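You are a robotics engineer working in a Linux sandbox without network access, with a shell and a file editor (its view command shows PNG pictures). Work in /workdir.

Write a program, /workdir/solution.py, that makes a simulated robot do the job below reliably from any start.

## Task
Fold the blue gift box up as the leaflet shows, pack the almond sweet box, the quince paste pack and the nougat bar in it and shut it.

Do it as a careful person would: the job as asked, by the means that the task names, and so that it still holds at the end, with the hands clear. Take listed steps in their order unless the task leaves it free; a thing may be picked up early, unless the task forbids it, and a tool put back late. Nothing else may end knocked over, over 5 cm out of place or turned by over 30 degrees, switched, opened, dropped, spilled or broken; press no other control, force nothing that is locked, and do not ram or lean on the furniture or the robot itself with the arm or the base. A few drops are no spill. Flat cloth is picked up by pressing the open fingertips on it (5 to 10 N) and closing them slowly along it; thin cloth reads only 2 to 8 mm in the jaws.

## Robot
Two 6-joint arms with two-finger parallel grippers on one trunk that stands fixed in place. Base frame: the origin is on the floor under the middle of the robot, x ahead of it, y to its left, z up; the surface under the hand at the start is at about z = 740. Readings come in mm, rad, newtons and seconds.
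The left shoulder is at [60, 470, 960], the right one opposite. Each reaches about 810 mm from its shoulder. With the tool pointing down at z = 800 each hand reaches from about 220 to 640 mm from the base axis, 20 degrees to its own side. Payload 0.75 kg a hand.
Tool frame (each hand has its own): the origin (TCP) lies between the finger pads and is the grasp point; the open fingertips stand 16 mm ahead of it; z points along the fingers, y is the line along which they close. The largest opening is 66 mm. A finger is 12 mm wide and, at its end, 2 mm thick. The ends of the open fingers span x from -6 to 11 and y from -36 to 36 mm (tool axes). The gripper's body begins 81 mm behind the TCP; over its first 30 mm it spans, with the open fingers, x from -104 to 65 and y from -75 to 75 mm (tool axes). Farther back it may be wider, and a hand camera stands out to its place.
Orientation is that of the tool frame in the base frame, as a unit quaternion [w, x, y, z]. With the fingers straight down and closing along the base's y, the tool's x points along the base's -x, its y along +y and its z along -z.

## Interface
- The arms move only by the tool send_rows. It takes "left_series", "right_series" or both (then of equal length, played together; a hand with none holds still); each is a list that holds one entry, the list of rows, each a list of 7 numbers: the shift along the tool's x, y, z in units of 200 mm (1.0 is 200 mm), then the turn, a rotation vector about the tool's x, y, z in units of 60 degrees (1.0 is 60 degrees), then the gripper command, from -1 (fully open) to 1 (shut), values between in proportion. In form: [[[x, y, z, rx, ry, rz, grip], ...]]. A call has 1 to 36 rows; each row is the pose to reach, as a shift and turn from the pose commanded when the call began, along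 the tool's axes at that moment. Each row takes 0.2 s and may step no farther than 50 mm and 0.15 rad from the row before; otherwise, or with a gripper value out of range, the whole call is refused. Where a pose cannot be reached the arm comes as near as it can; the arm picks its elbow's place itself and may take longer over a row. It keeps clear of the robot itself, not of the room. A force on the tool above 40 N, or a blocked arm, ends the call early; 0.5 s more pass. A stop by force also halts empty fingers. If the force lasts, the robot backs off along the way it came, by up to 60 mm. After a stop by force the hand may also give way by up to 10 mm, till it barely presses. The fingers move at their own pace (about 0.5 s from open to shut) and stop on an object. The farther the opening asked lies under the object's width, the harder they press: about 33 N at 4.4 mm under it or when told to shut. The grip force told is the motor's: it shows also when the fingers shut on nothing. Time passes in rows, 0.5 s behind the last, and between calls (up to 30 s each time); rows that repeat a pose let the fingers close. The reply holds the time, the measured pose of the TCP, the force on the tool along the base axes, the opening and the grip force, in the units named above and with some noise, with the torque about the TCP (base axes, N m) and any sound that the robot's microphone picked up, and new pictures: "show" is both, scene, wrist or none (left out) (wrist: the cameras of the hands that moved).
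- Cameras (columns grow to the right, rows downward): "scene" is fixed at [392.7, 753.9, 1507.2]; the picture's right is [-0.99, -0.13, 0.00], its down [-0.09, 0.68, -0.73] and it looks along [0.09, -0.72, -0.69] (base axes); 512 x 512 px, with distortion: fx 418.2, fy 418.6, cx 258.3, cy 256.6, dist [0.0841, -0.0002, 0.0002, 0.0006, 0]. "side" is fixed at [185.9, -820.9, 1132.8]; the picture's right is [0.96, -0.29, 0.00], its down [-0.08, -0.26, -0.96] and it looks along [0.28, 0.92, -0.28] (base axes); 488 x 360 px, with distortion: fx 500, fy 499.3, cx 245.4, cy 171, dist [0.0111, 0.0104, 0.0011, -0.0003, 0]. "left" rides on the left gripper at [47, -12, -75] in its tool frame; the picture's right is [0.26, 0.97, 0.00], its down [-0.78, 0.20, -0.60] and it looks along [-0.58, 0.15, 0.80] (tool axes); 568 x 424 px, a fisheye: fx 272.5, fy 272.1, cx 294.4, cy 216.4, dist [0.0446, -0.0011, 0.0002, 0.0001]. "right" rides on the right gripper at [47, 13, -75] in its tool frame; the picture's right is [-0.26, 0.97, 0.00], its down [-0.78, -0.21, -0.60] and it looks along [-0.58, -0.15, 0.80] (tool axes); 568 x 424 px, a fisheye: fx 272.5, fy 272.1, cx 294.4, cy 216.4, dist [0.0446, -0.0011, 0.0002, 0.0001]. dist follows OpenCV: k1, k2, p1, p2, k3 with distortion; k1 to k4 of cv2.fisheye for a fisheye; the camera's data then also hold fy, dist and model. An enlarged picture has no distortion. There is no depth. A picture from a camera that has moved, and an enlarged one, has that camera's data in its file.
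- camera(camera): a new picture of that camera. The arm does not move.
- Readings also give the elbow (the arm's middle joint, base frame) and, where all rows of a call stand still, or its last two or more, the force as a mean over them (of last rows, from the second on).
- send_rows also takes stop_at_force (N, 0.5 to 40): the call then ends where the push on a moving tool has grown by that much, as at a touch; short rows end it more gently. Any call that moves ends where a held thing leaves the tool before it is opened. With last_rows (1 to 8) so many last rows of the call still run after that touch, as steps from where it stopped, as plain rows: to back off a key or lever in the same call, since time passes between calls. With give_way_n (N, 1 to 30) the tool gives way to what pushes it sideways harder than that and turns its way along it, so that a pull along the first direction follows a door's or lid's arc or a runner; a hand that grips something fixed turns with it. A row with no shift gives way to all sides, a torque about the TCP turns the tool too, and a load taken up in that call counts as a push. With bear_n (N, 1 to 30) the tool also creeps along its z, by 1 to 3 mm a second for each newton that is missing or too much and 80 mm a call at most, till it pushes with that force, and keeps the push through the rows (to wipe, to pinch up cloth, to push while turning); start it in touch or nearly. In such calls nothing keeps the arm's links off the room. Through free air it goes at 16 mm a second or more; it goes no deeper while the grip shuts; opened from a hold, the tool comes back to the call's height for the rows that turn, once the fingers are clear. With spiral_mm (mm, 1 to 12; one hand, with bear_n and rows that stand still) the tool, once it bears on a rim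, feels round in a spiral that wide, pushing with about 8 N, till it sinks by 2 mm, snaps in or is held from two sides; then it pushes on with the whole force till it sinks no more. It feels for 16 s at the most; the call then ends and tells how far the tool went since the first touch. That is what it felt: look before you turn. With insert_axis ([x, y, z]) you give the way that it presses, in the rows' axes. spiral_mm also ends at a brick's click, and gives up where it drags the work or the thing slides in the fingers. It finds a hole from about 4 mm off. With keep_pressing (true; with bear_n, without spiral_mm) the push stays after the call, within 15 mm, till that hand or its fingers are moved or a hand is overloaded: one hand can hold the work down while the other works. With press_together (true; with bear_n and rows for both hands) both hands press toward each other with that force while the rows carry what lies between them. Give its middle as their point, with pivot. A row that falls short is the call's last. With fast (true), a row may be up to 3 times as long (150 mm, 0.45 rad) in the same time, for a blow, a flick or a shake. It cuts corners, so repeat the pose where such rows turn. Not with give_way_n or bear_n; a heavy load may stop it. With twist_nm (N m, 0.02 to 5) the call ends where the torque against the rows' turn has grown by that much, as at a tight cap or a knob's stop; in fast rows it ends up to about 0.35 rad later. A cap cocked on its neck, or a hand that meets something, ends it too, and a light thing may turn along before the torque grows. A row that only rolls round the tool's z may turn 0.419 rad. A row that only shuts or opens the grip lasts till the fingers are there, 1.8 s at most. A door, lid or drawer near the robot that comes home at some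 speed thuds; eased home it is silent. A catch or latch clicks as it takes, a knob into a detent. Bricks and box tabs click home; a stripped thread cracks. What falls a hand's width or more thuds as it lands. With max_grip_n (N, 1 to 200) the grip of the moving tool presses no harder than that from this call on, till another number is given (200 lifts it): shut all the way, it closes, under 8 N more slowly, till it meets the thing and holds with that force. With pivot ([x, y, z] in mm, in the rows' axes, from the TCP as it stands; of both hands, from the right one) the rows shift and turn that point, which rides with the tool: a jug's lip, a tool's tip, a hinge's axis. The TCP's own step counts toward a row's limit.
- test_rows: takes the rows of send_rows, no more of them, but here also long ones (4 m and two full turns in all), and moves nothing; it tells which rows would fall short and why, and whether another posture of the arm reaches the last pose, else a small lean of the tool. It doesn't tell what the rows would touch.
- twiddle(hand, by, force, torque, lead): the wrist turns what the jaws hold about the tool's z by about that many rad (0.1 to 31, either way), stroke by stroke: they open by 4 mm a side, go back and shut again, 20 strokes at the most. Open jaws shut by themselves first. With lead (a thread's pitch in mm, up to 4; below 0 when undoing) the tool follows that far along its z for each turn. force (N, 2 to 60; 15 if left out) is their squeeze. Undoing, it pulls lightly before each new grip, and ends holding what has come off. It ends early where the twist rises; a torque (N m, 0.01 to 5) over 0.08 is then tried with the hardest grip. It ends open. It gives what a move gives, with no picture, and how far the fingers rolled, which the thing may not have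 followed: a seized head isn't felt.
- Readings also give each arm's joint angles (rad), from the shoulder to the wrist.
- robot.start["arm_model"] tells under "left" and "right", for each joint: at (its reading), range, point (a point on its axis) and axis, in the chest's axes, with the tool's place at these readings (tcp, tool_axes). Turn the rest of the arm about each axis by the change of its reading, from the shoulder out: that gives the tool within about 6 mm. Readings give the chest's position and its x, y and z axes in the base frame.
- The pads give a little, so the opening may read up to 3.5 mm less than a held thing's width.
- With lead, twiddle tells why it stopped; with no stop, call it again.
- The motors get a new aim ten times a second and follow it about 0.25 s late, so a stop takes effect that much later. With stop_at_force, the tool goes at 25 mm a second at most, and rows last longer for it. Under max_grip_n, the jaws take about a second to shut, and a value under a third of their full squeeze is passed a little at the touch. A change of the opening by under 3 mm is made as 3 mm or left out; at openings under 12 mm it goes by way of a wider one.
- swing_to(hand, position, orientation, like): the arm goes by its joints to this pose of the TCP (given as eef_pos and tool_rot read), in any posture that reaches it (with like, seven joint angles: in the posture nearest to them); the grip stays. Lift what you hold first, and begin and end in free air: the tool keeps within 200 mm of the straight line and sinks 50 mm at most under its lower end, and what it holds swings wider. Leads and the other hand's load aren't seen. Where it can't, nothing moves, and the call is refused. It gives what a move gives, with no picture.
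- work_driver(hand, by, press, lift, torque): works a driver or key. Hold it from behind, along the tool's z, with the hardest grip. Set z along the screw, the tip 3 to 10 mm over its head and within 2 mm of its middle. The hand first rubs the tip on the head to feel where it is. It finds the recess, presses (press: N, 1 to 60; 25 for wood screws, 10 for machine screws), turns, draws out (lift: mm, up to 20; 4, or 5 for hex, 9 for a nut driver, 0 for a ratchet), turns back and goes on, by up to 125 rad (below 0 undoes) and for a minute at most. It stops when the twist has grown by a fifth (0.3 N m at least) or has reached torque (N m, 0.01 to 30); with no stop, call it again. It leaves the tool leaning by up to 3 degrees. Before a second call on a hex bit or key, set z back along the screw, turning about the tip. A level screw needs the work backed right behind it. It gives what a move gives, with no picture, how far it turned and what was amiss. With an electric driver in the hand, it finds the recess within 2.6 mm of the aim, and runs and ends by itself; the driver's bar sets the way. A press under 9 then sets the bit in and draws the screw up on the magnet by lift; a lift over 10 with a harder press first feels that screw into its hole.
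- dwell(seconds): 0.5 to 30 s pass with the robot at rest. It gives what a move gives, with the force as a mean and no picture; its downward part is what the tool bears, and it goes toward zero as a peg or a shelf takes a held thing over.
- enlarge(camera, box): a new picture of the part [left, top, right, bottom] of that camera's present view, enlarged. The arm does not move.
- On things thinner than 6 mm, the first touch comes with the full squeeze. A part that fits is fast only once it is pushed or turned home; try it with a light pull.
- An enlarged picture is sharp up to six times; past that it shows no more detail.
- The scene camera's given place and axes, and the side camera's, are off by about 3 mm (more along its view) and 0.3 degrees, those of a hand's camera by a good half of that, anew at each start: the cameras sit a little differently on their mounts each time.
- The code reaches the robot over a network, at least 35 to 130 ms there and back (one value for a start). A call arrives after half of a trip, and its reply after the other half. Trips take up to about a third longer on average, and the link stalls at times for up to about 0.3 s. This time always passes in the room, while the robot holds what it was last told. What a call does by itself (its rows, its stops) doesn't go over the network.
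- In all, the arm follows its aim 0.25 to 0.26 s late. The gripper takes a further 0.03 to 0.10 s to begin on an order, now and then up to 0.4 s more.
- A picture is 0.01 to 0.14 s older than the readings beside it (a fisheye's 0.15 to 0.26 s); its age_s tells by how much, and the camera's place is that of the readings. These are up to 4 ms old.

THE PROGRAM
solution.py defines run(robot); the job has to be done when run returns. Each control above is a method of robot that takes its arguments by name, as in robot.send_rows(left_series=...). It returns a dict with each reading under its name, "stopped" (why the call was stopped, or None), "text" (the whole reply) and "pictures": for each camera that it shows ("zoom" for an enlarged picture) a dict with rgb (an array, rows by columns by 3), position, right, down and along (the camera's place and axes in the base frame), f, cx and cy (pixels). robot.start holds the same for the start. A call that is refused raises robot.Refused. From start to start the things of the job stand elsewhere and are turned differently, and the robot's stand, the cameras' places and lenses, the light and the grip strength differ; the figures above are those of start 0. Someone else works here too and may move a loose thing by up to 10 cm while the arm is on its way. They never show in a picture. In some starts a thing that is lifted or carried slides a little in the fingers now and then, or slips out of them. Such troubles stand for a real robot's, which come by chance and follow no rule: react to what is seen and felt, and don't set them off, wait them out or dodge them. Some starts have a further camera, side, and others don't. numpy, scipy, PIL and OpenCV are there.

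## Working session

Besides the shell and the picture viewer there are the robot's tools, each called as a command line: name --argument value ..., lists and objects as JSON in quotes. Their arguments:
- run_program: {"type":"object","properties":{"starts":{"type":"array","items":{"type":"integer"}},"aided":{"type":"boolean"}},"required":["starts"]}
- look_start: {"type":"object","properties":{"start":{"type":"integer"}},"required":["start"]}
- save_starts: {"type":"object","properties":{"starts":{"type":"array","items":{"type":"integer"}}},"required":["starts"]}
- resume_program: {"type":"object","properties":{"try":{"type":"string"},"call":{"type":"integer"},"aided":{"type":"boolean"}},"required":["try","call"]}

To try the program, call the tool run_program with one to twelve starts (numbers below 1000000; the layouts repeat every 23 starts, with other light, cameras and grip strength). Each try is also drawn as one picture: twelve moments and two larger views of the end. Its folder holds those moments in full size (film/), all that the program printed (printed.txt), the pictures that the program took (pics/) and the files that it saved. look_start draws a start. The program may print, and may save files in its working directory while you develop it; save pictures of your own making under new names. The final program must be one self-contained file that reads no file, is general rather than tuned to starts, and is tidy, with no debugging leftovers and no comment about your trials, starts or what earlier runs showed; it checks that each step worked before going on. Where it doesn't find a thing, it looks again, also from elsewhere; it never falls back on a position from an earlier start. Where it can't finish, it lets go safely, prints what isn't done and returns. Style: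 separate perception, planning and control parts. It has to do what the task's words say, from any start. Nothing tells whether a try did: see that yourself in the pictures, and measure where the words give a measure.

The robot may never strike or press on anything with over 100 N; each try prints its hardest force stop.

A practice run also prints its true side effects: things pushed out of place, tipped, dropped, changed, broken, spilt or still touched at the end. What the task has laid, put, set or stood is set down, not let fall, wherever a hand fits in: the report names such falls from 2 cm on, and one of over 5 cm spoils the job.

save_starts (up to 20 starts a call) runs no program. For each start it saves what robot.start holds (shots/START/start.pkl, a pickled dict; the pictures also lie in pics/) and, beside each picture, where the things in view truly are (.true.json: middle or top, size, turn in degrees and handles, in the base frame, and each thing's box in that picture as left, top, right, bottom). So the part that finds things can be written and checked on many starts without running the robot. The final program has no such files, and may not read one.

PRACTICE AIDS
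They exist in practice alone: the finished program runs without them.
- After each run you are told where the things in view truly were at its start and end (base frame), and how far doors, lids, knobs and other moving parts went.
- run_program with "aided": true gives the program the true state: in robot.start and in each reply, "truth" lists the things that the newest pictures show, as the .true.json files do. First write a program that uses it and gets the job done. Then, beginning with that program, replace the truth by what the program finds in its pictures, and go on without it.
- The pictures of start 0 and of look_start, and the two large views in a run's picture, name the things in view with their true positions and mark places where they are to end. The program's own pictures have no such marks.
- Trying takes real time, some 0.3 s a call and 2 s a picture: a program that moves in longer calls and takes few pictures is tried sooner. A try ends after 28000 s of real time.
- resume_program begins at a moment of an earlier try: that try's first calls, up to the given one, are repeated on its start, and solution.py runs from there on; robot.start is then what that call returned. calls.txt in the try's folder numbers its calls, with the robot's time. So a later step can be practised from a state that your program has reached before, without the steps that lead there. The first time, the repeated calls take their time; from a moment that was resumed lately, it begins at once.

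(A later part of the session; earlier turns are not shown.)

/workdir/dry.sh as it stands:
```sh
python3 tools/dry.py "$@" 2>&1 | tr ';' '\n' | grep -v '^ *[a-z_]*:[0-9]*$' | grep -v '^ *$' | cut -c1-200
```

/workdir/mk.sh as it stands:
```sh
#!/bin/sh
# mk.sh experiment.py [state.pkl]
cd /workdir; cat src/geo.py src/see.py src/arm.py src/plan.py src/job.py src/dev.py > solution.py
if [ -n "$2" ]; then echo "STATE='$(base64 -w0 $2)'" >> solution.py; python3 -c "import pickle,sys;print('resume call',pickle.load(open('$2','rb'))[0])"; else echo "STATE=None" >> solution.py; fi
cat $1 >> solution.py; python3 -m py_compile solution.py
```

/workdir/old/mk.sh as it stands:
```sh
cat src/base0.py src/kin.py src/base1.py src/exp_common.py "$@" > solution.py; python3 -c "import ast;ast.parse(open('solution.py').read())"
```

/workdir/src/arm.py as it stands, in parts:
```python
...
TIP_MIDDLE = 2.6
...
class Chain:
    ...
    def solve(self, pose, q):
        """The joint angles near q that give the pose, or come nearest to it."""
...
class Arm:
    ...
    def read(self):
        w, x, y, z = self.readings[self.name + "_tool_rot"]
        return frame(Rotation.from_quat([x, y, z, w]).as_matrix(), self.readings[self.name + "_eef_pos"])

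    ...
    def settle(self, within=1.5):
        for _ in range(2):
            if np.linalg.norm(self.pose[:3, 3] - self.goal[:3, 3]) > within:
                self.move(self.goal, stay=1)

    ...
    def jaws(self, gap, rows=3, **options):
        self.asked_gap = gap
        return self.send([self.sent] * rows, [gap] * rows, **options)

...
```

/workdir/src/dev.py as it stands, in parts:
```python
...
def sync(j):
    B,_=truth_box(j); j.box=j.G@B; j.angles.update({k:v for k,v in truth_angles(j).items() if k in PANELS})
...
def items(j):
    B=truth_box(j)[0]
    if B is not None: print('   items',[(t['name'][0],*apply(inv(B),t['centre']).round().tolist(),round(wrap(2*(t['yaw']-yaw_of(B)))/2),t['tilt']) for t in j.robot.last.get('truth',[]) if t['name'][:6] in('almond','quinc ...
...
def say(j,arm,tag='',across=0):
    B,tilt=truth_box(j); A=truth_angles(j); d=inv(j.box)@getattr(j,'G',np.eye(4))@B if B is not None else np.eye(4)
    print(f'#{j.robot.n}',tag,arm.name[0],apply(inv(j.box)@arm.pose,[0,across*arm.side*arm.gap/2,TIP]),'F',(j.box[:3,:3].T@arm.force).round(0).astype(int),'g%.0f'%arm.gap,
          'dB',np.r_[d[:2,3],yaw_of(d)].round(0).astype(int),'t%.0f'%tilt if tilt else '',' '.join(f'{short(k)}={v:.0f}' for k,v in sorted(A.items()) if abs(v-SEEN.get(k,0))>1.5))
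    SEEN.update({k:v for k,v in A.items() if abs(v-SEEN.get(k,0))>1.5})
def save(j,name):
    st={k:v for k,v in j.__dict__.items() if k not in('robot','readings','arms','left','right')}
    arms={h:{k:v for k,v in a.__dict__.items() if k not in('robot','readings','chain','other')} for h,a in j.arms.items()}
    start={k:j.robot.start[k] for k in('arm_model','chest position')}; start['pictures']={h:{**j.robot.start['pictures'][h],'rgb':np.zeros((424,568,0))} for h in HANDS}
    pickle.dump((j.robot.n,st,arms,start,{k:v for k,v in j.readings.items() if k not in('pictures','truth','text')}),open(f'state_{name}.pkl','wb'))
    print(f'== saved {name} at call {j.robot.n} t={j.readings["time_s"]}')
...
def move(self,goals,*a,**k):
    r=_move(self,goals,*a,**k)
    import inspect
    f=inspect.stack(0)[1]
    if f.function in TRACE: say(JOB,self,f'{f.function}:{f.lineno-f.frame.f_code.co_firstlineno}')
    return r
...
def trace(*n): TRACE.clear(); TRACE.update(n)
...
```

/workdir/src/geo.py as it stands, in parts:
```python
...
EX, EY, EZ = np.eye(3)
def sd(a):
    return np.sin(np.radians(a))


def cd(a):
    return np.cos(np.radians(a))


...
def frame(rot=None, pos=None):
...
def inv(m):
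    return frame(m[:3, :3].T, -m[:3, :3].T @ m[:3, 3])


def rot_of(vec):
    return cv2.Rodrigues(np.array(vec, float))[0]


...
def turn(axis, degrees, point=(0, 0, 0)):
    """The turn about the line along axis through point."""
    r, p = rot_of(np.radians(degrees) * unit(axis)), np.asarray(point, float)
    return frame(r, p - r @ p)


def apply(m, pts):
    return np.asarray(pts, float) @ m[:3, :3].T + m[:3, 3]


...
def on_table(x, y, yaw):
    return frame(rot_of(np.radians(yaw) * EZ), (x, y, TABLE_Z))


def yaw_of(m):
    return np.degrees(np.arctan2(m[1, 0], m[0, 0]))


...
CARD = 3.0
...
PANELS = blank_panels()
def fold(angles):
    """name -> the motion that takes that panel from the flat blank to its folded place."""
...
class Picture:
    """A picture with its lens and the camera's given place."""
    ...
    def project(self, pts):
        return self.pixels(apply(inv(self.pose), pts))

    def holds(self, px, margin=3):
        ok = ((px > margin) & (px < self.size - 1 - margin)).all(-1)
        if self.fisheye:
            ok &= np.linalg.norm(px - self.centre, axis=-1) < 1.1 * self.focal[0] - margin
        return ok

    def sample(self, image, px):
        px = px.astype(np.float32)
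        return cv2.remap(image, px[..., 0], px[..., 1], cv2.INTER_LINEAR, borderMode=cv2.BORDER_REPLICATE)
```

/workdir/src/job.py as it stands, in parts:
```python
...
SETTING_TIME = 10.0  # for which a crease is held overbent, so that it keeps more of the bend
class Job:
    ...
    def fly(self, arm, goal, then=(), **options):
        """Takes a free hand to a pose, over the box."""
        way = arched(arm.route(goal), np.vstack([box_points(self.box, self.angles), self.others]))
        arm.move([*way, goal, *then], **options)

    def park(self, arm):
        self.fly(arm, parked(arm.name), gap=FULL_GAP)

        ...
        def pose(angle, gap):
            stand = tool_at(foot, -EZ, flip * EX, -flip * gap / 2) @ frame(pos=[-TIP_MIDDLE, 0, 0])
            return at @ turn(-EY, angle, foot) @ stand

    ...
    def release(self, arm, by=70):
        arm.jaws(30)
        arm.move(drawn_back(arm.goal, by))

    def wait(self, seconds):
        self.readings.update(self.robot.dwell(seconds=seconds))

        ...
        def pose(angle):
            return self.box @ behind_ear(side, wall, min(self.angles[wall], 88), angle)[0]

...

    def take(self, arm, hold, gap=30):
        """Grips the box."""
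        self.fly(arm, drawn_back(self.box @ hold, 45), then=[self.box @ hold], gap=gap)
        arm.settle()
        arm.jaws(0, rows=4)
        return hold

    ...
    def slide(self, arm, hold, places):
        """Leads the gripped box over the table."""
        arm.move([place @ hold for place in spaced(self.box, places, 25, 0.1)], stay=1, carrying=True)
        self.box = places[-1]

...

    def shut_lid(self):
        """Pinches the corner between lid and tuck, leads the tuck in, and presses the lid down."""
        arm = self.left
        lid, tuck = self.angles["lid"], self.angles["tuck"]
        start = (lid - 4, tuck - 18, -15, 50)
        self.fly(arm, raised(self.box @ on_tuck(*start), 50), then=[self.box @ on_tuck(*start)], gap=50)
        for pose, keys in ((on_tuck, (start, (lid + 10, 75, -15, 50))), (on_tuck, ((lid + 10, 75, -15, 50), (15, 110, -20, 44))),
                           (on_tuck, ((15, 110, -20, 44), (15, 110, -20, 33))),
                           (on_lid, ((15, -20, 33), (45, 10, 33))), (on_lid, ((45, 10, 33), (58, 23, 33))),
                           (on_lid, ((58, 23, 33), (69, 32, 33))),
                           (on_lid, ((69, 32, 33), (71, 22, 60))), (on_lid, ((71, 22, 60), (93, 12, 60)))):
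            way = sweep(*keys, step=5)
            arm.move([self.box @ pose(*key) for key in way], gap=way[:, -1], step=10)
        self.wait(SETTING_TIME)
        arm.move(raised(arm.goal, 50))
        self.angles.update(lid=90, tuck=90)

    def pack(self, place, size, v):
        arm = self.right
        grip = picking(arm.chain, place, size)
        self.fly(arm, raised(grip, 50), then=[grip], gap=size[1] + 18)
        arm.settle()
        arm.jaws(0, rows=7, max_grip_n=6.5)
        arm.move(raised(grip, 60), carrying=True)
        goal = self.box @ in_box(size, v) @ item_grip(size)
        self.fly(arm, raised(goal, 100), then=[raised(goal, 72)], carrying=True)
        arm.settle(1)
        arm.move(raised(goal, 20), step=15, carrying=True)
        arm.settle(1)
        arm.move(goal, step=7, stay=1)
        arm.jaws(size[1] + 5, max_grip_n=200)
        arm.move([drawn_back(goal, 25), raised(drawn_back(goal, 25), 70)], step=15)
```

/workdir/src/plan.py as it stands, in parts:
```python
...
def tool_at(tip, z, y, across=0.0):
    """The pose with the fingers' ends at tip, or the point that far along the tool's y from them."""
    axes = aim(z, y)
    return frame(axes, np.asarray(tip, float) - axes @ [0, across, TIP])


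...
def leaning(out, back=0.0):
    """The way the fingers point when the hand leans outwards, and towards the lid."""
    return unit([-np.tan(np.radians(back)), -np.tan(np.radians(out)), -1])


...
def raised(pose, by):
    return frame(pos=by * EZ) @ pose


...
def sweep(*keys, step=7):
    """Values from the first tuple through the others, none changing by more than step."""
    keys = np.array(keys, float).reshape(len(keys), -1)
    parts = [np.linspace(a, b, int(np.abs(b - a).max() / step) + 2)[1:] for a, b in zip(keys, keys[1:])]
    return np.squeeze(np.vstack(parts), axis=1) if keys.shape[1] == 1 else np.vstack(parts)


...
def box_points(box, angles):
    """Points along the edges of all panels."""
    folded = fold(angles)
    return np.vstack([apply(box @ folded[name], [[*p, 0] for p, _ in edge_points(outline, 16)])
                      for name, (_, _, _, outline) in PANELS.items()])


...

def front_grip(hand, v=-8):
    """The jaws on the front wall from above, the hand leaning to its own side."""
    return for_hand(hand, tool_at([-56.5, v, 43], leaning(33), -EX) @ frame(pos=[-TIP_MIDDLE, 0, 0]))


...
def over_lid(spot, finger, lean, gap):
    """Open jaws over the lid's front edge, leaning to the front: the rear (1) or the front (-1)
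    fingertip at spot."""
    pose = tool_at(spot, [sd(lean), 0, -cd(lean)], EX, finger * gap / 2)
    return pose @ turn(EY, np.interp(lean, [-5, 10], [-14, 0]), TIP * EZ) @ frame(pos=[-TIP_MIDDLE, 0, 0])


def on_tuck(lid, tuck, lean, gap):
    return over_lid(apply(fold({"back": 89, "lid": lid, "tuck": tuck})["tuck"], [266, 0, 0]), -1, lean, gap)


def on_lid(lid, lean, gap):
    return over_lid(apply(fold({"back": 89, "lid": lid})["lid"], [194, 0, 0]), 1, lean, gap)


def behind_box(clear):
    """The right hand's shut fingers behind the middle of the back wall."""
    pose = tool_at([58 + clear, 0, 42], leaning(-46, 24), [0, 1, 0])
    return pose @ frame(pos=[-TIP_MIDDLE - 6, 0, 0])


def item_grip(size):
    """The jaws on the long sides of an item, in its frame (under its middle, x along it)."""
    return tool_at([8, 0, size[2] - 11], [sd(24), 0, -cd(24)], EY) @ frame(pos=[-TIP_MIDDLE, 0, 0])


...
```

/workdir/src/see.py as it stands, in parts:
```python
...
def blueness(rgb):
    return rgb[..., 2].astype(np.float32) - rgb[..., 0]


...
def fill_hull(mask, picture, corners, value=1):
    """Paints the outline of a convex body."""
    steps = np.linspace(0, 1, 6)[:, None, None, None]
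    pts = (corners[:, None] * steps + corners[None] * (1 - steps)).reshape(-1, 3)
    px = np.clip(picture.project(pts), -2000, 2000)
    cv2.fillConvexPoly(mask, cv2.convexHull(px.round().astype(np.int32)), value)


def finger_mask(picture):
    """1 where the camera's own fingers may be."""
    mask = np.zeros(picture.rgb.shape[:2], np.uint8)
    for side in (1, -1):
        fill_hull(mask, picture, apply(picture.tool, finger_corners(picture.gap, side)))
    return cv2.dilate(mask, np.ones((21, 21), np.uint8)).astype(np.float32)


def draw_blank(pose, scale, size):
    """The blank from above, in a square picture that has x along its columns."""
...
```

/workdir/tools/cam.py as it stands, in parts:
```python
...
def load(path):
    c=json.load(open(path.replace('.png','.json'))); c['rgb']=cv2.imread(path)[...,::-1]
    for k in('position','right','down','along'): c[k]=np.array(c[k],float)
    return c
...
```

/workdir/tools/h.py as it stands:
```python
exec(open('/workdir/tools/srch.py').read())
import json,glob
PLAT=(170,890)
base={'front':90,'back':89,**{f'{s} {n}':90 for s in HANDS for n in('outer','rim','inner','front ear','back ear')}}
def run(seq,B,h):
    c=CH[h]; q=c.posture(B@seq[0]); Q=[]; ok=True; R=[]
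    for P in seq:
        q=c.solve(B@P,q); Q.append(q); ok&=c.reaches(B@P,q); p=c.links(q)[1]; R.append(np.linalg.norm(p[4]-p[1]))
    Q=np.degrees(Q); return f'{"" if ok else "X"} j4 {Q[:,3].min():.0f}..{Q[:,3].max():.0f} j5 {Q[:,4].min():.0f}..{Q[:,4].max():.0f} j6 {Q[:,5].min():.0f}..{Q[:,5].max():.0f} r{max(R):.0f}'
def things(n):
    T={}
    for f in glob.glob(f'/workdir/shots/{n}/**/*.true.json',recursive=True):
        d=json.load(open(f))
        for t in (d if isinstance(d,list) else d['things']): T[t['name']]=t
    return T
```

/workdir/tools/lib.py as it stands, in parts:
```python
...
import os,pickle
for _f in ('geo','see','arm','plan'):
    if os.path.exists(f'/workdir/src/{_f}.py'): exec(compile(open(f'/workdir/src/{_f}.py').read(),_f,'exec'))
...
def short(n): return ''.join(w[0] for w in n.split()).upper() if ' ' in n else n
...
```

```bash
cd /workdir; python3 - <<'E'
s=open('src/plan.py').read()
s=s.replace("[266, 0, 0]","[266, -12, 0]").replace("[194, 0, 0]","[194, -12, 0]")
a=s.index("def behind_box"); b=s.index("def item_grip")
s=s[:a]+'''def behind_box(clear):
    """The right hand's shut fingers behind the back wall."""
    return tool_at([62 + clear, -22, 40], leaning(-50, 41), -EY) @ frame(pos=[-TIP_MIDDLE, 0, 0])


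'''+s[b:]
open('src/plan.py','w').write(s)
s=open('src/job.py').read()
a=s.index("    def shut_lid"); b=s.index("    def pack")
s=s[:a]+'''    def shut_lid(self):
        """Pinches the corner between lid and tuck, leads the tuck in, and presses the lid down.

        The right hand stands behind the box, which would otherwise slide away from the push on the tuck.
        """
        arm = self.left

        def through(pose, *keys):
            way = sweep(*keys, step=5)
            arm.move([self.box @ pose(*key[:-1]) for key in way], gap=way[:, -2], step=10,
                     push=[key[-1] * self.box[:3, :3] @ [sd(key[0]), 0, -cd(key[0])] for key in way])

        lid, tuck = self.angles["lid"], self.angles["tuck"]
        start = (lid - 4, tuck - 14, -15, 60, 0)
        self.fly(arm, raised(self.box @ on_tuck(*start[:-1]), 50), then=[self.box @ on_tuck(*start[:-1])], gap=60)
        through(on_tuck, start, (lid + 10, 72, -15, 60, 2))
        through(on_tuck, (lid + 10, 72, -15, 60, 2), (20, 90, -12, 60, 3))
        self.angles.update(lid=20, tuck=90)
        self.fly(self.right, self.box @ frame(pos=[0, -110, 20]) @ behind_box(25), gap=0)
        self.right.move([self.box @ behind_box(clear) for clear in (20, 1)], step=20)
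        self.right.settle(1)
        through(on_tuck, (20, 90, -12, 60, 3), (32, 112, -2, 54, 5))
        through(on_tuck, (32, 112, -2, 54, 5), (45, 113, 11, 43, 4))
        through(on_lid, (45, 11, 43, 4), (56, 22, 43, 3))
        through(on_lid, (56, 22, 43, 3), (67, 31, 43, 3))
        through(on_lid, (67, 31, 43, 3), (69, 22, 66, 0))
        through(on_lid, (69, 22, 66, 0), (93, 12, 66, 0))
        arm.move(arm.goal, push=-6 * EZ)
        self.right.move([self.box @ behind_box(25), self.box @ frame(pos=[0, -110, 20]) @ behind_box(25)])
        self.wait(SETTING_TIME)
        say(self, arm, 'held')
        arm.move(raised(arm.goal, 50))
        self.angles.update(lid=90, tuck=90)

'''+s[b:]
open('src/job.py','w').write(s)
E
cat > x/e34.py <<'E'
def experiment(j):
    L,R=j.left,j.right
    j.park(L); h=j.take(R,front_grip('right')); j.slide(R,h,[on_table(335,106,-12)]); j.release(R); j.park(R); sync(j); say(j,R,'moved'); save(j,'wings')
    trace('through','shut_lid'); j.shut_lid(); trace(); j.wait(10); say(j,L,'end'); j.park(L); j.wait(30); say(j,L,'end')
E
sh mk.sh x/e34.py runs/059_start0/state_wings.pkl; BOARD=-60 sh dry.sh | grep -v 'f./board'
```

```text
resume call 377
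   DRY ['fly:3', 'take:2'] right rail/RW 8
   DRY ['settle:3', 'take:3'] right rail/RW 5
   DRY ['jaws:2', 'release:1'] right rail/RW 9
   DRY ['release:2', 'experiment:2'] right rail/RW 2
moved
 == saved wings at call 386 t=23.29999999999996
tion.py", line 1295, in run
    try: experiment(j)
         ~~~~~~~~~~^^^
  File "solution.py", line 1301, in experiment
    trace('through','shut_lid')
 j.shut_lid()
 trace()
 j.wait(10)
 say(j,L,'end')
 j.park(L)
 j.wait(30)
 say(j,L,'end')
                                 ~~~~~~~~~~^^
  File "solution.py", line 1175, in shut_lid
    self.fly(arm, raised(self.box @ on_tuck(*start[:-1]), 50), then=[self.box @ on_tuck(*start[:-1])], gap=60)
    ~~~~~~~~^^^^^^^^^^^^^^^^^^^^^^^^^^^^^^^^^^^^^^^^^^^^^^^^^^^^^^^^^^^^^^^^^^^^^^^^^^^^^^^^^^^^^^^^^^^^^^^^^^
  File "solution.py", line 871, in fly
    way = arched(arm.route(goal), np.vstack([box_points(self.box, self.angles), self.others]))
                 ~~~~~~~~~^^^^^^
  File "solution.py", line 581, in route
    raise Trouble(f"the {self.name} arm does not reach where it has to go")
sol.Trouble: the left arm does not reach where it has to go
time 23.29999999999996
```

```bash
cd /workdir; sed -i 's/np.interp(lean, \[-5, 10\], \[-14, 0\])/np.interp(lean, [-8, 12], [-22, 0])/' src/plan.py; sed -i 's/tuck - 14, -15, 60, 0/tuck - 14, -10, 60, 0/; s/(lid + 10, 72, -15, 60, 2)/(lid + 14, 68, -10, 60, 2)/g; s/(20, 90, -12, 60, 3)/(20, 90, -8, 60, 3)/g; s/on_tuck(\*start\[:-1\]), 50)/on_tuck(*start[:-1]), 30)/' src/job.py;  sh mk.sh x/e34.py runs/059_start0/state_wings.pkl; BOARD=-60 sh dry.sh | grep -v 'f./board' | tail -12
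```

```text
resume call 377
   DRY ['release:2', 'experiment:2'] right rail/RW 2
moved
 == saved wings at call 386 t=23.29999999999996
    DRY ['through:2', 'shut_lid:16'] left rail/tuck 5
    DRY ['settle:3', 'shut_lid:20'] right rail/board 7
    DRY ['through:2', 'shut_lid:26'] left rail/tuck 1
    DRY ['shut_lid:27', 'experiment:3'] left rail/tuck 2
    DRY ['shut_lid:28', 'experiment:3'] right rail/board 0
 held
 end
 end
time 64.40000000000028
```

```bash
cd /workdir; sed -i 's/def front_grip(hand, v=-8):/def front_grip(hand, v=-22):/' src/plan.py; python3 - <<'E'
s=open('/workdir/src/job.py').read()
s=s.replace("""    def take(self, arm, hold, gap=30):""","""    def take_front(self, arm, v=-22):
        \"\"\"Grips the front wall, coming straight down between the wings.\"\"\"
        hold = front_grip(arm.name, v)
        self.fly(arm, raised(self.box @ hold, 50), then=[self.box @ hold], gap=30)
        arm.settle()
        arm.jaws(0, rows=4)
        return hold

    def leave_front(self, arm):
        arm.jaws(30)
        arm.move([raised(arm.goal, 40), frame(pos=60 * EZ - 45 * self.box[:3, 0]) @ arm.goal])

    def take(self, arm, hold, gap=30):""")
open('/workdir/src/job.py','w').write(s)
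E
sed -i "s/h=j.take(R,front_grip('right'))/h=j.take_front(R)/; s/j.release(R)/j.leave_front(R)/" x/e34.py;  sh mk.sh x/e34.py runs/059_start0/state_wings.pkl; BOARD=-60 sh dry.sh | grep -v 'f./board' | head -8
```

```text
resume call 377
   DRY ['fly:3', 'park:1'] right f-/plat 19 | right rail/plat 4
moved
 == saved wings at call 386 t=24.29999999999996
    DRY ['through:2', 'shut_lid:16'] left rail/tuck 5
    DRY ['settle:3', 'shut_lid:20'] right rail/board 7
    DRY ['through:2', 'shut_lid:26'] left rail/tuck 1
    DRY ['shut_lid:27', 'experiment:3'] left rail/tuck 2
    DRY ['shut_lid:28', 'experiment:3'] right rail/board 0
```

resume_program --try "059_start0" --call 377 --aided true

```text
start 0: the program ran to its end; ended at 1096 s after 31 calls; force stops 0; side effects: none; picture: runs/060_start0/film.png
truly, at the start (base frame, mm): blue gift box middle [377.0, 130.0, 741.0], turned -90.0 degrees; almond sweet box middle [588.0, -241.0, 761.0], turned -126.0 degrees; blue gift box inside top [381.0, 130.0, 743.0], turned -90.0 degrees; quince paste pack middle [520.0, -186.0, 761.0], turned -135.0 degrees; nougat bar middle [457.0, -137.0, 762.0], turned -125.0 degrees; blue gift box front wall middle [289.0, 129.0, 741.0], turned to 0.0 degrees (shut 90.0, open 0.0); blue gift box left front ear middle [289.0, 239.0, 741.0], turned to -0.0 degrees (shut 90.0, open 0.0); blue gift box left outer wall middle [376.0, 250.0, 741.0], turned to -0.0 degrees (shut 90.0, open 0.0); blue gift box right front ear middle [291.0, 19.0, 741.0], turned to -0.0 degrees (shut 90.0, open 0.0); blue gift box back wall middle [465.0, 131.0, 741.0], turned to -0.0 degrees (shut 90.0, open 0.0); blue gift box right outer wall middle [378.0, 10.0, 741.0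], turned to -0.0 degrees (shut 90.0, open 0.0); blue gift box left wall top middle [375.0, 285.0, 741.0], turned to 0.0 degrees (shut 90.0, open 0.0); blue gift box left back ear middle [462.0, 241.0, 741.0], turned to 0.0 degrees (shut 90.0, open 0.0); blue gift box right wall top middle [378.0, -25.0, 741.0], turned to 0.0 degrees (shut 90.0, open 0.0); blue gift box right back ear middle [464.0, 21.0, 741.0], turned to 0.0 degrees (shut 90.0, open 0.0); blue gift box left inner wall middle [375.0, 319.0, 741.0], turned to 0.0 degrees (shut 90.0, open 0.0)
truly, at the end (base frame, mm): blue gift box middle [337.0, 108.0, 741.0], turned -102.0 degrees; almond sweet box middle [331.0, 62.0, 752.0], turned 168.0 degrees; blue gift box inside top [341.0, 107.0, 743.0], turned -102.0 degrees; quince paste pack middle [351.0, 150.0, 752.0], turned 169.0 degrees; nougat bar middle [342.0, 111.0, 753.0], turned 169.0 degrees; blue gift box right wall top middle [319.0, 25.0, 804.0], turned to 92.1 degrees (shut 90.0, open 0.0); blue gift box right outer wall middle [319.0, 21.0, 773.0], turned to 89.6 degrees (shut 90.0, open 0.0); blue gift box right lid wing middle [322.0, 33.0, 779.0], turned to 92.6 degrees (shut 90.0, open 0.0); blue gift box back wall middle [391.0, 96.0, 773.0], turned to 91.1 degrees (shut 90.0, open 0.0); blue gift box lid middle [337.0, 108.0, 802.0], turned to 91.3 degrees (shut 90.0, open 0.0); sweets board middle [524.0, -189.0, 746.0], turned -129.0 degrees; blue gift box front wall middle [281.0, 120.0, 773.0], turned to 89.3 degrees (shut 90.0, open 0.0); blue gift box left lid wing middle [350.0, 167.0, 785.0], turned to 133.6 degrees (shut 90.0, open 0.0); blue gift box left back ear middle [385.0, 185.0, 771.0], turned to 89.5 degrees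 (shut 90.0, open 0.0); blue gift box left inner wall middle [354.0, 188.0, 773.0], turned to 86.2 degrees (shut 90.0, open 0.0); blue gift box left wall top middle [354.0, 191.0, 804.0], turned to 93.1 degrees (shut 90.0, open 0.0)
truly, parts that move: blue gift box front wall turns from 90 (shut) to 0 (open) degrees: 0 at the start, 0 to 90.6 on the way, 89.3 at the end; blue gift box left front ear turns from 90 (shut) to 0 (open) degrees: -0 at the start, -0 to 89.5 on the way, 89.5 at the end; blue gift box left outer wall turns from 90 (shut) to 0 (open) degrees: -0 at the start, -0 to 89.6 on the way, 89.6 at the end; blue gift box right front ear turns from 90 (shut) to 0 (open) degrees: -0 at the start, -0 to -0 on the way, -0 at the end; blue gift box back wall turns from 90 (shut) to 0 (open) degrees: -0 at the start, -0 to 91.1 on the way, 91.1 at the end; blue gift box right outer wall turns from 90 (shut) to 0 (open) degrees: -0 at the start, -0 to 89.6 on the way, 89.6 at the end; blue gift box left wall top turns from 90 (shut) to 0 (open) degrees: 0 at the start, 0 to 94.9 on the way, 93.1 at the end; blue gift box left back ear turns from 90 (shut) to 0 (open) degrees: 0 at the start, 0 to 89.5 on the way, 89.5 at the end
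#386 moved r [  69.4 -507.2  276.5] F [ 0  1 -4] g66 dB [0 0 0]  back=90 front=91 LBE=90 LFE=90 LI=86 LO=90 LR=93 LW=100 lid=-18 tuck=44
== saved wings at call 386 t=1001.3
#389 through:2 l [ 64.7 -13.8 187.3] F [ 7 -3  2] g60 dB [0 0 0]  lid=1 RI=87 RO=90 RR=92 RW=93 tuck=59
#390 through:2 l [ 13.8 -14.8 155.1] F [ 4 -3  4] g61 dB [1 0 0]  lid=26 tuck=80
#393 shut_lid:19 r [ 62.5 -22.7  40.8] F [ 6  9 -5] g0 dB [1 0 0]  
#396 through:2 l [  2.1 -15.1 130.1] F [ 2 -3  4] g56 dB [1 0 0]  lid=38 tuck=108
#397 through:2 l [-14.1 -15.3 115.7] F [-2  0  5] g44 dB [1 0 0]  lid=49 tuck=110
#398 through:2 l [-23.1 -15.5  99.6] F [ 0 -5  0] g44 dB [1 0 0]  lid=61
#399 through:2 l [-28.5 -15.5  84.6] F [-2 -1  3] g44 dB [1 0 0]  lid=71 tuck=107
#400 through:2 l [-40.1 -13.2  79.7] F [ 0  1 -4] g66 dB [1 0 0]  tuck=103
#401 through:2 l [-42.6 -18.5  70.2] F [-9  9 20] g66 dB [ 3 -3  1]  lid=80 tuck=98
#402 shut_lid:27 l [-42.5 -18.5  69.8] F [-5  3 27] g66 dB [ 4 -2  1]  
#403 shut_lid:28 r [  83.3 -132.8   62.7] F [ 5  6 -3] g0 dB [ 4 -2  1]  LW=103
#404 held l [-47.2 -15.2  55.7] F [ 1 -2 11] g66 dB [2 0 0]  LW=134 lid=91 tuck=88
#405 shut_lid:31 l [-47.7 -14.5 104.7] F [ 1 -1 -2] g66 dB [ 1  1 -1]  
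#406 end l [-46.  -15.9 107.9] F [ 1 -3 -2] g66 dB [ 1  1 -1]  
#408 end l [-94.7 278.1 284.5] F [ 1  1 -1] g66 dB [ 1  1 -1]
```

```bash
cd /workdir
ls runs/*/data_*.pkl; python3 - <<'E'
import pickle,glob,numpy as np,cv2
ims=[]
for f in sorted(glob.glob('runs/034_start0/data_*.pkl'))[:2]:
    d=pickle.load(open(f,'rb')); print(f,{k:round(v) for k,v in d['known'].items()})
    ims.append(np.hstack([p['rgb'] for p in d['pics'][:3]]))
cv2.imwrite('/tmp/v.png',np.vstack(ims)[...,::-1])
for n in range(0,23,2):
    s=pickle.load(open(f'shots/{n}/start.pkl','rb')); p=s['pictures']; print(n,np.round(p['scene']['position']),round(p['scene']['f']),p['scene']['rgb'].shape[:2],'side' in p and np.round(p['side']['position']))
E
```

```text
runs/031_start0/data_back.pkl
runs/031_start0/data_front.pkl
runs/032_start0/data_back.pkl
runs/032_start0/data_front.pkl
runs/033_start0/data_front.pkl
runs/034_start0/data_carried.pkl
runs/034_start0/data_ears.pkl
runs/034_start0/data_carried.pkl {'left front ear': -37, 'front': 84, 'left outer': 0, 'left rim': 0, 'left back ear': -12, 'left inner': 22, 'back': 66, 'left wing': 0, 'lid': -53, 'right front ear': -37, 'right outer': 0}Traceback (most recent call last):
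  File "<stdin>", line 5, in <module>
    return _nx.concatenate(arrs, 1, dtype=dtype, casting=casting)
           ~~~~~~~~~~~~~~~^^^^^^^^^^^^^^^^^^^^^^^^^^^^^^^^^^^^^^^
ValueError: all the input array dimensions except for the concatenation axis must match exactly, but along dimension 0, the array at index 0 has size 424 and the array at index 2 has size 512
```

View /tmp/v.png

```text
The path /tmp/v.png does not exist. Please provide a valid path.
```

```bash
cd /workdir; python3 - <<'E'
import pickle,glob,numpy as np,cv2
ims=[]
for f in sorted(glob.glob('runs/034_start0/data_*.pkl'))[:2]:
    d=pickle.load(open(f,'rb'))
    ims.append(np.hstack([p['rgb'] for p in d['pics'][:2]]))
cv2.imwrite('/tmp/v.png',np.vstack(ims)[...,::-1])
for n in range(0,23,3):
    s=pickle.load(open(f'shots/{n}/start.pkl','rb')); p=s['pictures']; print(n,np.round(p['scene']['position']),round(p['scene']['f']),p['scene']['rgb'].shape[:2],'side' in p and np.round(p['side']['position']))
E
```

```text
0 [ 393.  754. 1507.] 418 (512, 512) [ 186. -821. 1133.]
3 [ 794. -556. 1458.] 385 (512, 512) [ 105. -733. 1238.]
6 [ 186.  827. 1472.] 457 (512, 512) [-479. -611. 1312.]
9 [  86. -586. 1611.] 486 (512, 512) [ 283.  855. 1079.]
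12 [ 208. -713. 1881.] 677 (512, 512) [ 316. -822. 1167.]
15 [ 878.  476. 1500.] 456 (512, 512) [  86.  802. 1246.]
18 [ 354.  645. 1577.] 462 (512, 512) [  67. 1565. 1425.]
21 [ 201. 1168. 1631.] 677 (512, 512) [ -52. 1699. 1292.]
```

View /tmp/v.png

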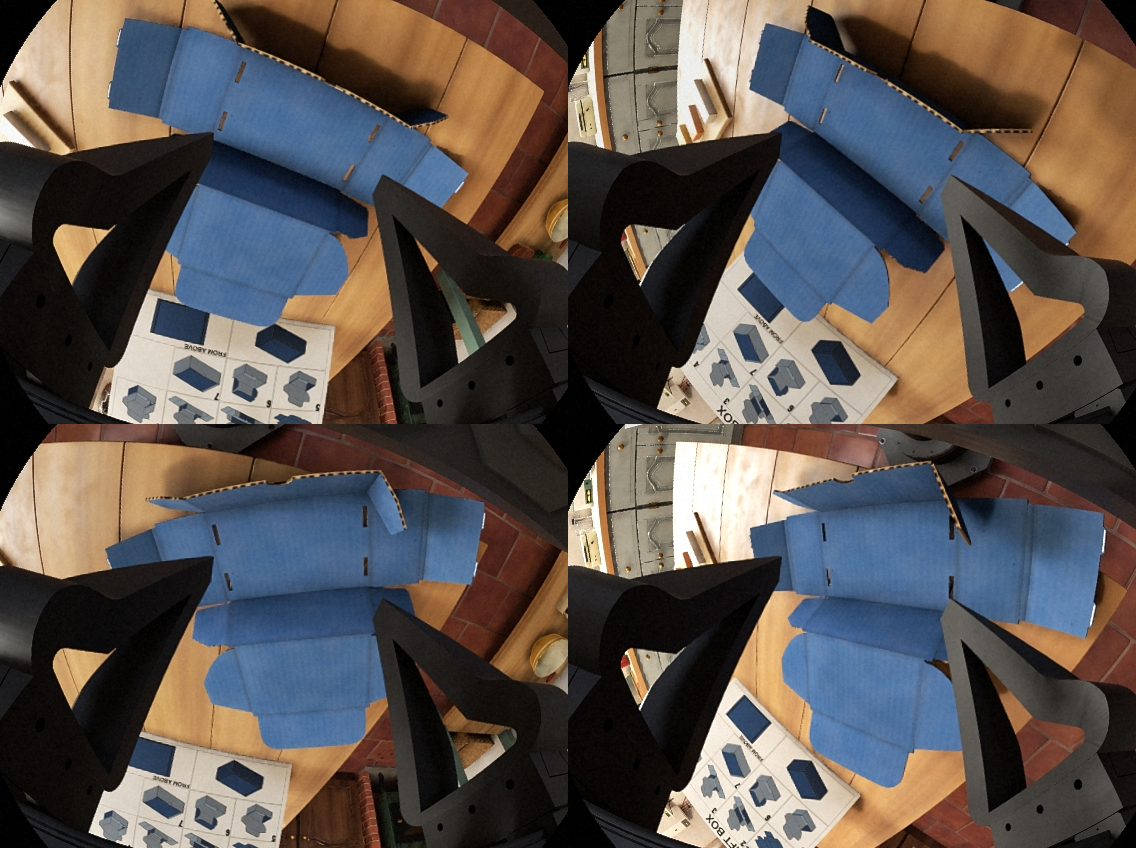

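```bash
cd /workdir; cat > /tmp/c1.py <<'E'
exec(open('/workdir/tools/h.py').read())
ims=[]
for n in range(23):
    s=pickle.load(open(f'shots/{n}/start.pkl','rb')); T=things(n); t=T['blue gift box']; B=on_table(*t['centre'][:2],t['yaw']+90); o=[]
    for cam in('left','scene'):
        p=Picture(s['pictures'][cam]); g=np.mgrid[-200:330:4,-270:270:4].reshape(2,-1).T; im=draw_blank(np.eye(4),2,400); ix=(g/2+200).astype(int)
        ins=cv2.erode(im,np.ones((19,19)))[ix[:,1],ix[:,0]]>0; outs=cv2.dilate(im,np.ones((25,25)))[ix[:,1],ix[:,0]]==0
        px=p.project(apply(B,np.c_[g,np.zeros(len(g))])); ok=p.holds(px); c=p.sample(p.rgb.astype(np.float32),px[None])[0]; r=(c[:,2]-c[:,0])/(c[:,2]+c[:,0]+20); ok&=c.max(1)>70
        o+=[(np.percentile(r[ok&ins],[15,50])*100).round() if (ok&ins).any() else '',(np.percentile(r[ok&outs],[50,90])*100).round()]
    print(n,*o)
    if n%4==1: ims.append(s['pictures']['left']['rgb'])
cv2.imwrite('/tmp/v.png',cv2.resize(np.vstack([np.hstack(ims[:3]),np.hstack(ims[3:6])]),None,fx=.6,fy=.6,interpolation=cv2.INTER_AREA)[...,::-1])
E
python3 /tmp/c1.py
```

```text
0 [27. 30.] [-36. -30.] [27. 29.] [-31. -18.]
1 [28. 30.] [-34. -23.] [27. 29.] [-24. -14.]
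2 [29. 31.] [-33.  -5.] [28. 30.] [-15.  -1.]
3 [31. 33.] [-28. -19.] [30. 32.] [-36. -33.]
4 [25. 27.] [-35. -32.] [25. 27.] [-34. -22.]
5 [28. 30.] [-33. -28.] [30. 33.] [-36. -33.]
6 [25. 27.] [-32.  -9.] [25. 27.] [-28. -14.]
7 [29. 31.] [-36. -24.] [30. 32.] [-37. -34.]
8 [26. 28.] [-32. -28.] [25. 27.] [-38. -35.]
9 [24. 26.] [-35. -14.] [25. 27.] [-32. -11.]
10 [24. 26.] [-31. -24.] [23. 25.] [-29. -19.]
11 [25. 27.] [-38. -26.] [31. 33.] [-32. -26.]
12 [27. 29.] [-36. -25.] [25. 31.] [-37. -27.]
13 [25. 27.] [-38. -32.] [29. 32.] [-36. -15.]
14 [28. 30.] [-33. -23.] [26. 28.] [-30. -11.]
15 [27. 29.] [-35. -28.] [29. 31.] [-32. -21.]
16 [30. 32.] [-32.  -1.] [35. 38.] [-29.   3.]
17 [36. 39.] [-26. -23.] [35. 37.] [-29. -22.]
18 [28. 30.] [-34. -32.] [29. 31.] [-30. -27.]
19 [31. 33.] [-33. -29.] [31. 33.] [-28. -14.]
20 [25. 27.] [-36. -33.] [22. 25.] [-39. -34.]
21 [25. 27.] [-34. -27.] [26. 28.] [-33. -27.]
22 [26. 29.] [-33. -29.] [27. 29.] [-28. -14.]
```

View /tmp/v.png

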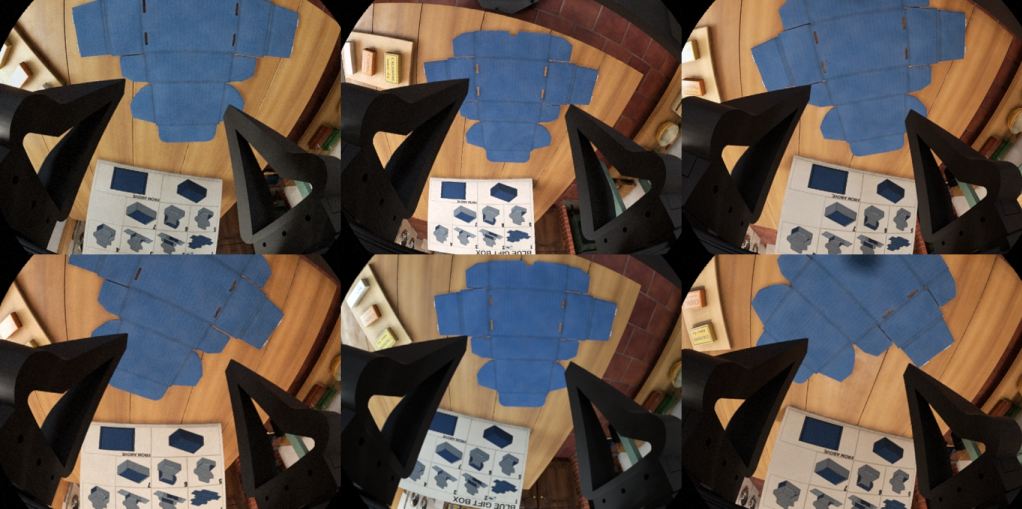

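```bash
cd /workdir; cat > src/track.py <<'E'


# ---------------------------------------------------------------- perception: the box at any stage
def panel_rings():
    """For each panel: points round its outline, the outward normals of the sides between them,
    and which of those sides are cut (and so show the brown core of the card)."""
    rings = []
    for name, (parent, point, axis, outline) in PANELS.items():
        ring = np.vstack([np.linspace(a, b, int(np.linalg.norm(b - a) / 18) + 2)[:-1]
                          for a, b in zip(outline, np.roll(outline, -1, axis=0))])
        sides = np.roll(ring, -1, axis=0) - ring
        middles = ring + sides / 2
        normals = sides[:, ::-1] * [1, -1]
        normals *= np.sign(np.sum(normals * (middles - ring.mean(0))))
        cut = np.ones(len(ring), bool)
        for other, (above, at, along, _) in PANELS.items():
            if above == name or (other == name and parent):
                cut &= np.abs((middles - at[:2]) @ np.cross(EZ, along)[:2]) > 0.6
        rings.append((np.vstack([np.c_[ring, np.full(len(ring), z)] for z in (0, CARD)]), normals, cut))
    return rings


RINGS = panel_rings()
SLOTS = np.array([[(su * u, sv * v, CARD) for u, v in ((17.7, 79.7), (41.7, 79.7), (41.7, 84.3), (17.7, 84.3))]
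                  for su in (1, -1) for sv in (1, -1)])


def back_to_front(places, corners, pixels):
    """The order in which to paint the panels, given in the camera's frame."""
    normals = np.array([m[:3, 2] for m in places])
    offsets = np.array([m[:3, 2] @ apply(m, CARD / 2 * EZ) for m in places])
    heights = [(points @ normals.T - offsets) * -np.sign(offsets) for points in corners]
    behind, before = np.array([h.max(0) < 3.5 for h in heights]), np.array([h.min(0) > -3.5 for h in heights])
    low, high = np.array([p.min(0) for p in pixels]), np.array([p.max(0) for p in pixels])
    hides = ~behind & ~before.T & ((low[:, None] < high) & (high[:, None] > low)).all(2)
    left, order = list(range(len(places))), []
    while left:
        order.append(left.pop(int(np.argmin(hides[np.ix_(left, left)].sum(1)))))
    return order


def blue_share(rgb):
    """From 0 to 1: how surely each pixel shows the box's blue, in any light."""
    return np.clip((blueness(rgb) / (20.0 + rgb[..., 2] + rgb[..., 0]) + 0.02) / 0.18, 0, 1).astype(np.float32)


class BoxView:
    """A picture from a hand, to be compared with drawings of the box. hidden are convex bodies in the way."""

    def __init__(self, picture, hidden=()):
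        self.picture, self.blue = picture, blue_share(picture.rgb)
        covered = finger_mask(picture)
        for corners in hidden:
            if apply(inv(picture.pose), corners)[:, 2].min() > 10:
                fill_hull(covered, picture, corners)
        grid = np.stack(np.meshgrid(*map(np.arange, picture.size)), -1)
        self.clear = ((covered < 0.5) & picture.holds(grid)).astype(np.float32)

    def draw(self, box, angles, zoom):
        """1 where the box would show its blue."""
        base = inv(self.picture.pose) @ box
        places = [base @ m for m in fold(angles).values()]
        corners = [apply(m, ring) for m, (ring, _, _) in zip(places, RINGS)] + [apply(base, SLOTS.reshape(-1, 3))]
        pixels = (16 * ((self.picture.pixels(np.vstack(corners)) + 0.5) * zoom - 0.5)).round().astype(np.int32)
        pixels = np.split(pixels, np.cumsum([len(c) for c in corners[:-1]]))
        image = np.zeros((self.picture.size[::-1] * zoom).astype(int), np.uint8)
        for k in back_to_front(places, corners[:-1], pixels[:-1]):
            (ring, normals, cut), eye = RINGS[k], inv(places[k])[:3, 3]
            under, over = pixels[k].reshape(2, -1, 2)
            after = np.arange(1, len(cut) + 1) % len(cut)
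            sides = np.stack([under, under[after], over[after], over], 1)
            facing = ((eye[:2] - ring[:len(cut), :2]) * normals).sum(1) > 0
            for chosen, value in ((facing & ~cut, 255), (facing & cut, 0)):
                if chosen.any():
                    cv2.fillPoly(image, sides[chosen], value, shift=4)
            if abs(eye[2] - CARD / 2) > CARD:
                cv2.fillPoly(image, [over if eye[2] > 0 else under], 255, shift=4)
            if k == 0:
                cv2.fillPoly(image, pixels[-1].reshape(-1, 4, 2), 0, shift=4)
        return image

    def misfit(self, box, angles, shrink):
        """Drawing less picture, at 1 / shrink of the picture's size."""
        zoom = 2 if shrink < 3 else 1
        drawn = cv2.resize(self.draw(box, angles, zoom), tuple(self.picture.size), interpolation=cv2.INTER_AREA)
        error = (drawn.astype(np.float32) / 255 - self.blue) * self.clear
        return cv2.GaussianBlur(cv2.resize(error, None, fx=1 / shrink, fy=1 / shrink, interpolation=cv2.INTER_AREA),
                                (5, 5), 0.8).ravel() * shrink

    def agreement(self, box, angles):
        """The share of blue, drawn or seen near the drawing, that is both; and the drawn area in pixels."""
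        drawn = self.draw(box, angles, 1) / np.float32(255)
        near = cv2.dilate(drawn, np.ones((25, 25), np.uint8)) * self.clear
        return ((np.minimum(drawn, self.blue) * near).sum() / (1 + (np.maximum(drawn, self.blue) * near).sum()),
                (drawn * self.clear).sum())


def disagreement(views, box, angles, shrink=2):
    return sum(np.square(view.misfit(box, angles, shrink)).sum() for view in views)


def refine_box(views, box, angles, free, shrinks=(8, 8, 4, 4, 4, 2, 2, 2)):
    """Fits the box's place and the angles of the free creases."""
    def state(x):
        return box @ frame(rot_of(np.radians(x[2] / 2) * EZ), [x[0], x[1], 0]), {
            **angles, **{name: angles.get(name, 0) + 1.5 * d for name, d in zip(free, x[3:])}}

    def misfit(x, shrink):
        return np.concatenate([view.misfit(*state(x), shrink) for view in views])

    x = np.zeros(3 + len(free))
    prior = np.r_[0.01, 0.01, 0.01, np.full(len(free), 0.25)]
    for shrink in shrinks:
        r, step = misfit(x, shrink), 0.4 + shrink / 4
        jac = np.stack([misfit(x + step * e, shrink) - r for e in np.eye(len(x))], 1) / step
        moving = jac.any(1)
        jac = jac[moving]
        change = -np.linalg.solve(jac.T @ jac + np.diag(prior + 0.3), jac.T @ r[moving] + prior * x)
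        x = min((x + s * change for s in (0, 0.5, 1.2, 2.5)),
                key=lambda y: np.square(misfit(y, shrink)).sum() + prior @ y ** 2)
    return state(x)


def search_box(views, box, angles):
    """The likeliest place of a box that has been pushed aside."""
    points = box_points(np.eye(4), angles)[::2]
    shifts = np.mgrid[-140:141:10, -140:141:10, 0:1].reshape(3, -1).T
    maps = [cv2.blur((2 * view.blue - 1.3) * view.clear, (9, 9)) for view in views]
    options = []
    for yaw in range(-60, 61, 6):
        turned = box @ turn(EZ, yaw)
        score = 0
        for view, image in zip(views, maps):
            px = view.picture.project(apply(turned, points) + shifts[:, None])
            score = score + (view.picture.sample(image, px) * view.picture.holds(px)).sum(1)
        options += [frame(pos=shifts[k]) @ turned for k in np.argsort(score)[-3:]]
    return min(options, key=lambda place: disagreement(views, place, angles, 8))


def track_box(views, box, angles, free, doubts=()):
    """The box's place and angles, and how well they explain the views (0 to 1).

    Each doubt gives other angles for some creases: those that they have if the last step failed.
    """
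    def agreement(state):
        shares, areas = np.array([view.agreement(*state) for view in views]).T
        return shares @ areas / (1 + areas.sum())

    def between(angles, other, s):
        return {**angles, **{name: angles[name] + s * (other[name] - angles[name]) for name in other}}

    def fitted(place):
        place, found = refine_box(views, place, angles, [], (8, 8, 4, 4))
        for doubt in doubts:
            span = max(10, *(abs(doubt[name] - found[name]) for name in doubt))
            found = min((between(found, doubt, s) for s in np.arange(-20, span + 10, 3) / span),
                        key=lambda option: disagreement(views, place, option))
        return refine_box(views, place, found, free)

    best = fitted(box)
    if agreement(best) < 0.9:
        best = min(best, fitted(search_box(views, box, angles)), key=lambda state: disagreement(views, *state))
    return *best, agreement(best)
E
sed -i "s/('geo','see','arm','plan')/('geo','see','track','arm','plan')/" tools/lib.py; sed -i 's#src/see.py src/arm.py#src/see.py src/track.py src/arm.py#' mk.sh
cat > /tmp/t1.py <<'E'
exec(open('/workdir/tools/h.py').read())
import time
def pic(d):
    p=Picture.__new__(Picture); p.__dict__.update(d); return p
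rng=np.random.default_rng(0); ims=[]
for f in sorted(glob.glob('runs/03*/data_*.pkl')):
    d=pickle.load(open(f,'rb')); V=[BoxView(pic(p)) for p in d['pics'] if 'tool' in p][:2]; A=d['angles']
    free=[k for k in A if abs(A[k])>5]
    for big in(0,1):
        B=frame(pos=[*rng.normal(0,50 if big else 5,2),0])@d['box']@turn(EZ,rng.normal(0,15 if big else 2)); A0={k:v+(rng.normal(0,6) if k in free else 0) for k,v in A.items()}
        t=time.time(); b,a,s=track_box(V,B,A0,free); e=inv(d['box'])@b
        print(f[5:8],f[21:-4],len(V),'%.1fs %.3f'%(time.time()-t,s),e[:2,3],'%.1f'%yaw_of(e),' '.join('%s %.0f%+.0f'%(short(k),A[k],a[k]-A[k]) for k in free if k in d['known']))
    v=V[0]; ims.append(np.dstack([v.blue*255,v.draw(b,a,1),v.clear*60]).astype(np.uint8)[:330])
cv2.imwrite('/tmp/v.png',np.hstack(ims[-2:]))
E
python3 /tmp/t1.py
```

```text
031 back 2 0.5s 0.985 [1.2 0.6] 0.1 lid -49-1 back 60+1
031 back 2 0.5s 0.985 [1.4 0.4] 0.2 lid -49-1 back 60+1
031 front 2 0.5s 0.984 [0.9 0.4] 0.2 lid -50-1 back 58+1
031 front 2 0.5s 0.984 [0.9 0.3] 0.2 lid -50-1 back 58+1
032 back 2 0.5s 0.982 [1.3 0.9] 0.2 LBE -11-0 lid -53-1 back 67+1 RBE -11-0
032 back 2 1.9s 0.982 [0.9 1.1] 0.1 LBE -11-1 lid -53-1 back 67+0 RBE -11+0
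032 front 2 0.5s 0.983 [0.4 0.9] -0.0 LBE -11-1 lid -53-0 back 67+1 RBE -11-0
032 front 2 0.5s 0.983 [0.4 0.9] -0.1 LBE -11-0 lid -53-1 back 67+0 RBE -11+1
033 front 2 0.7s 0.981 [1.  1.2] 0.2 lid -48-1 tuck 12+3 back 62+1 LFE -6-0 front 73-1
033 front 2 0.7s 0.982 [0.2 1.3] 0.1 lid -48-1 tuck 12+9 back 62+0 LFE -6-1 front 73+0
034 carried 2 0.8s 0.944 [-0.7  0.2] 0.1 LBE -12-1 lid -53+4 back 66+1 LI 22-2 LFE -37+4 front 84-1 RFE -37+6
034 carried 2 0.8s 0.946 [-0.7  0.3] 0.4 LBE -12-6 lid -53+3 back 66-1 LI 22+2 LFE -37+5 front 84-1 RFE -37+4
034 ears 2 0.8s 0.976 [-1.3  1.6] 0.2 LBE -9-4 lid -54-2 tuck 15-2 back 63+2 LI 25+2 LFE 66+1 front 67+1
034 ears 2 0.8s 0.943 [1.3 6.8] 1.2 LBE -9-5 lid -54-11 tuck 15-7 back 63+14 LI 25+14 LFE 66+47 front 67-1
```

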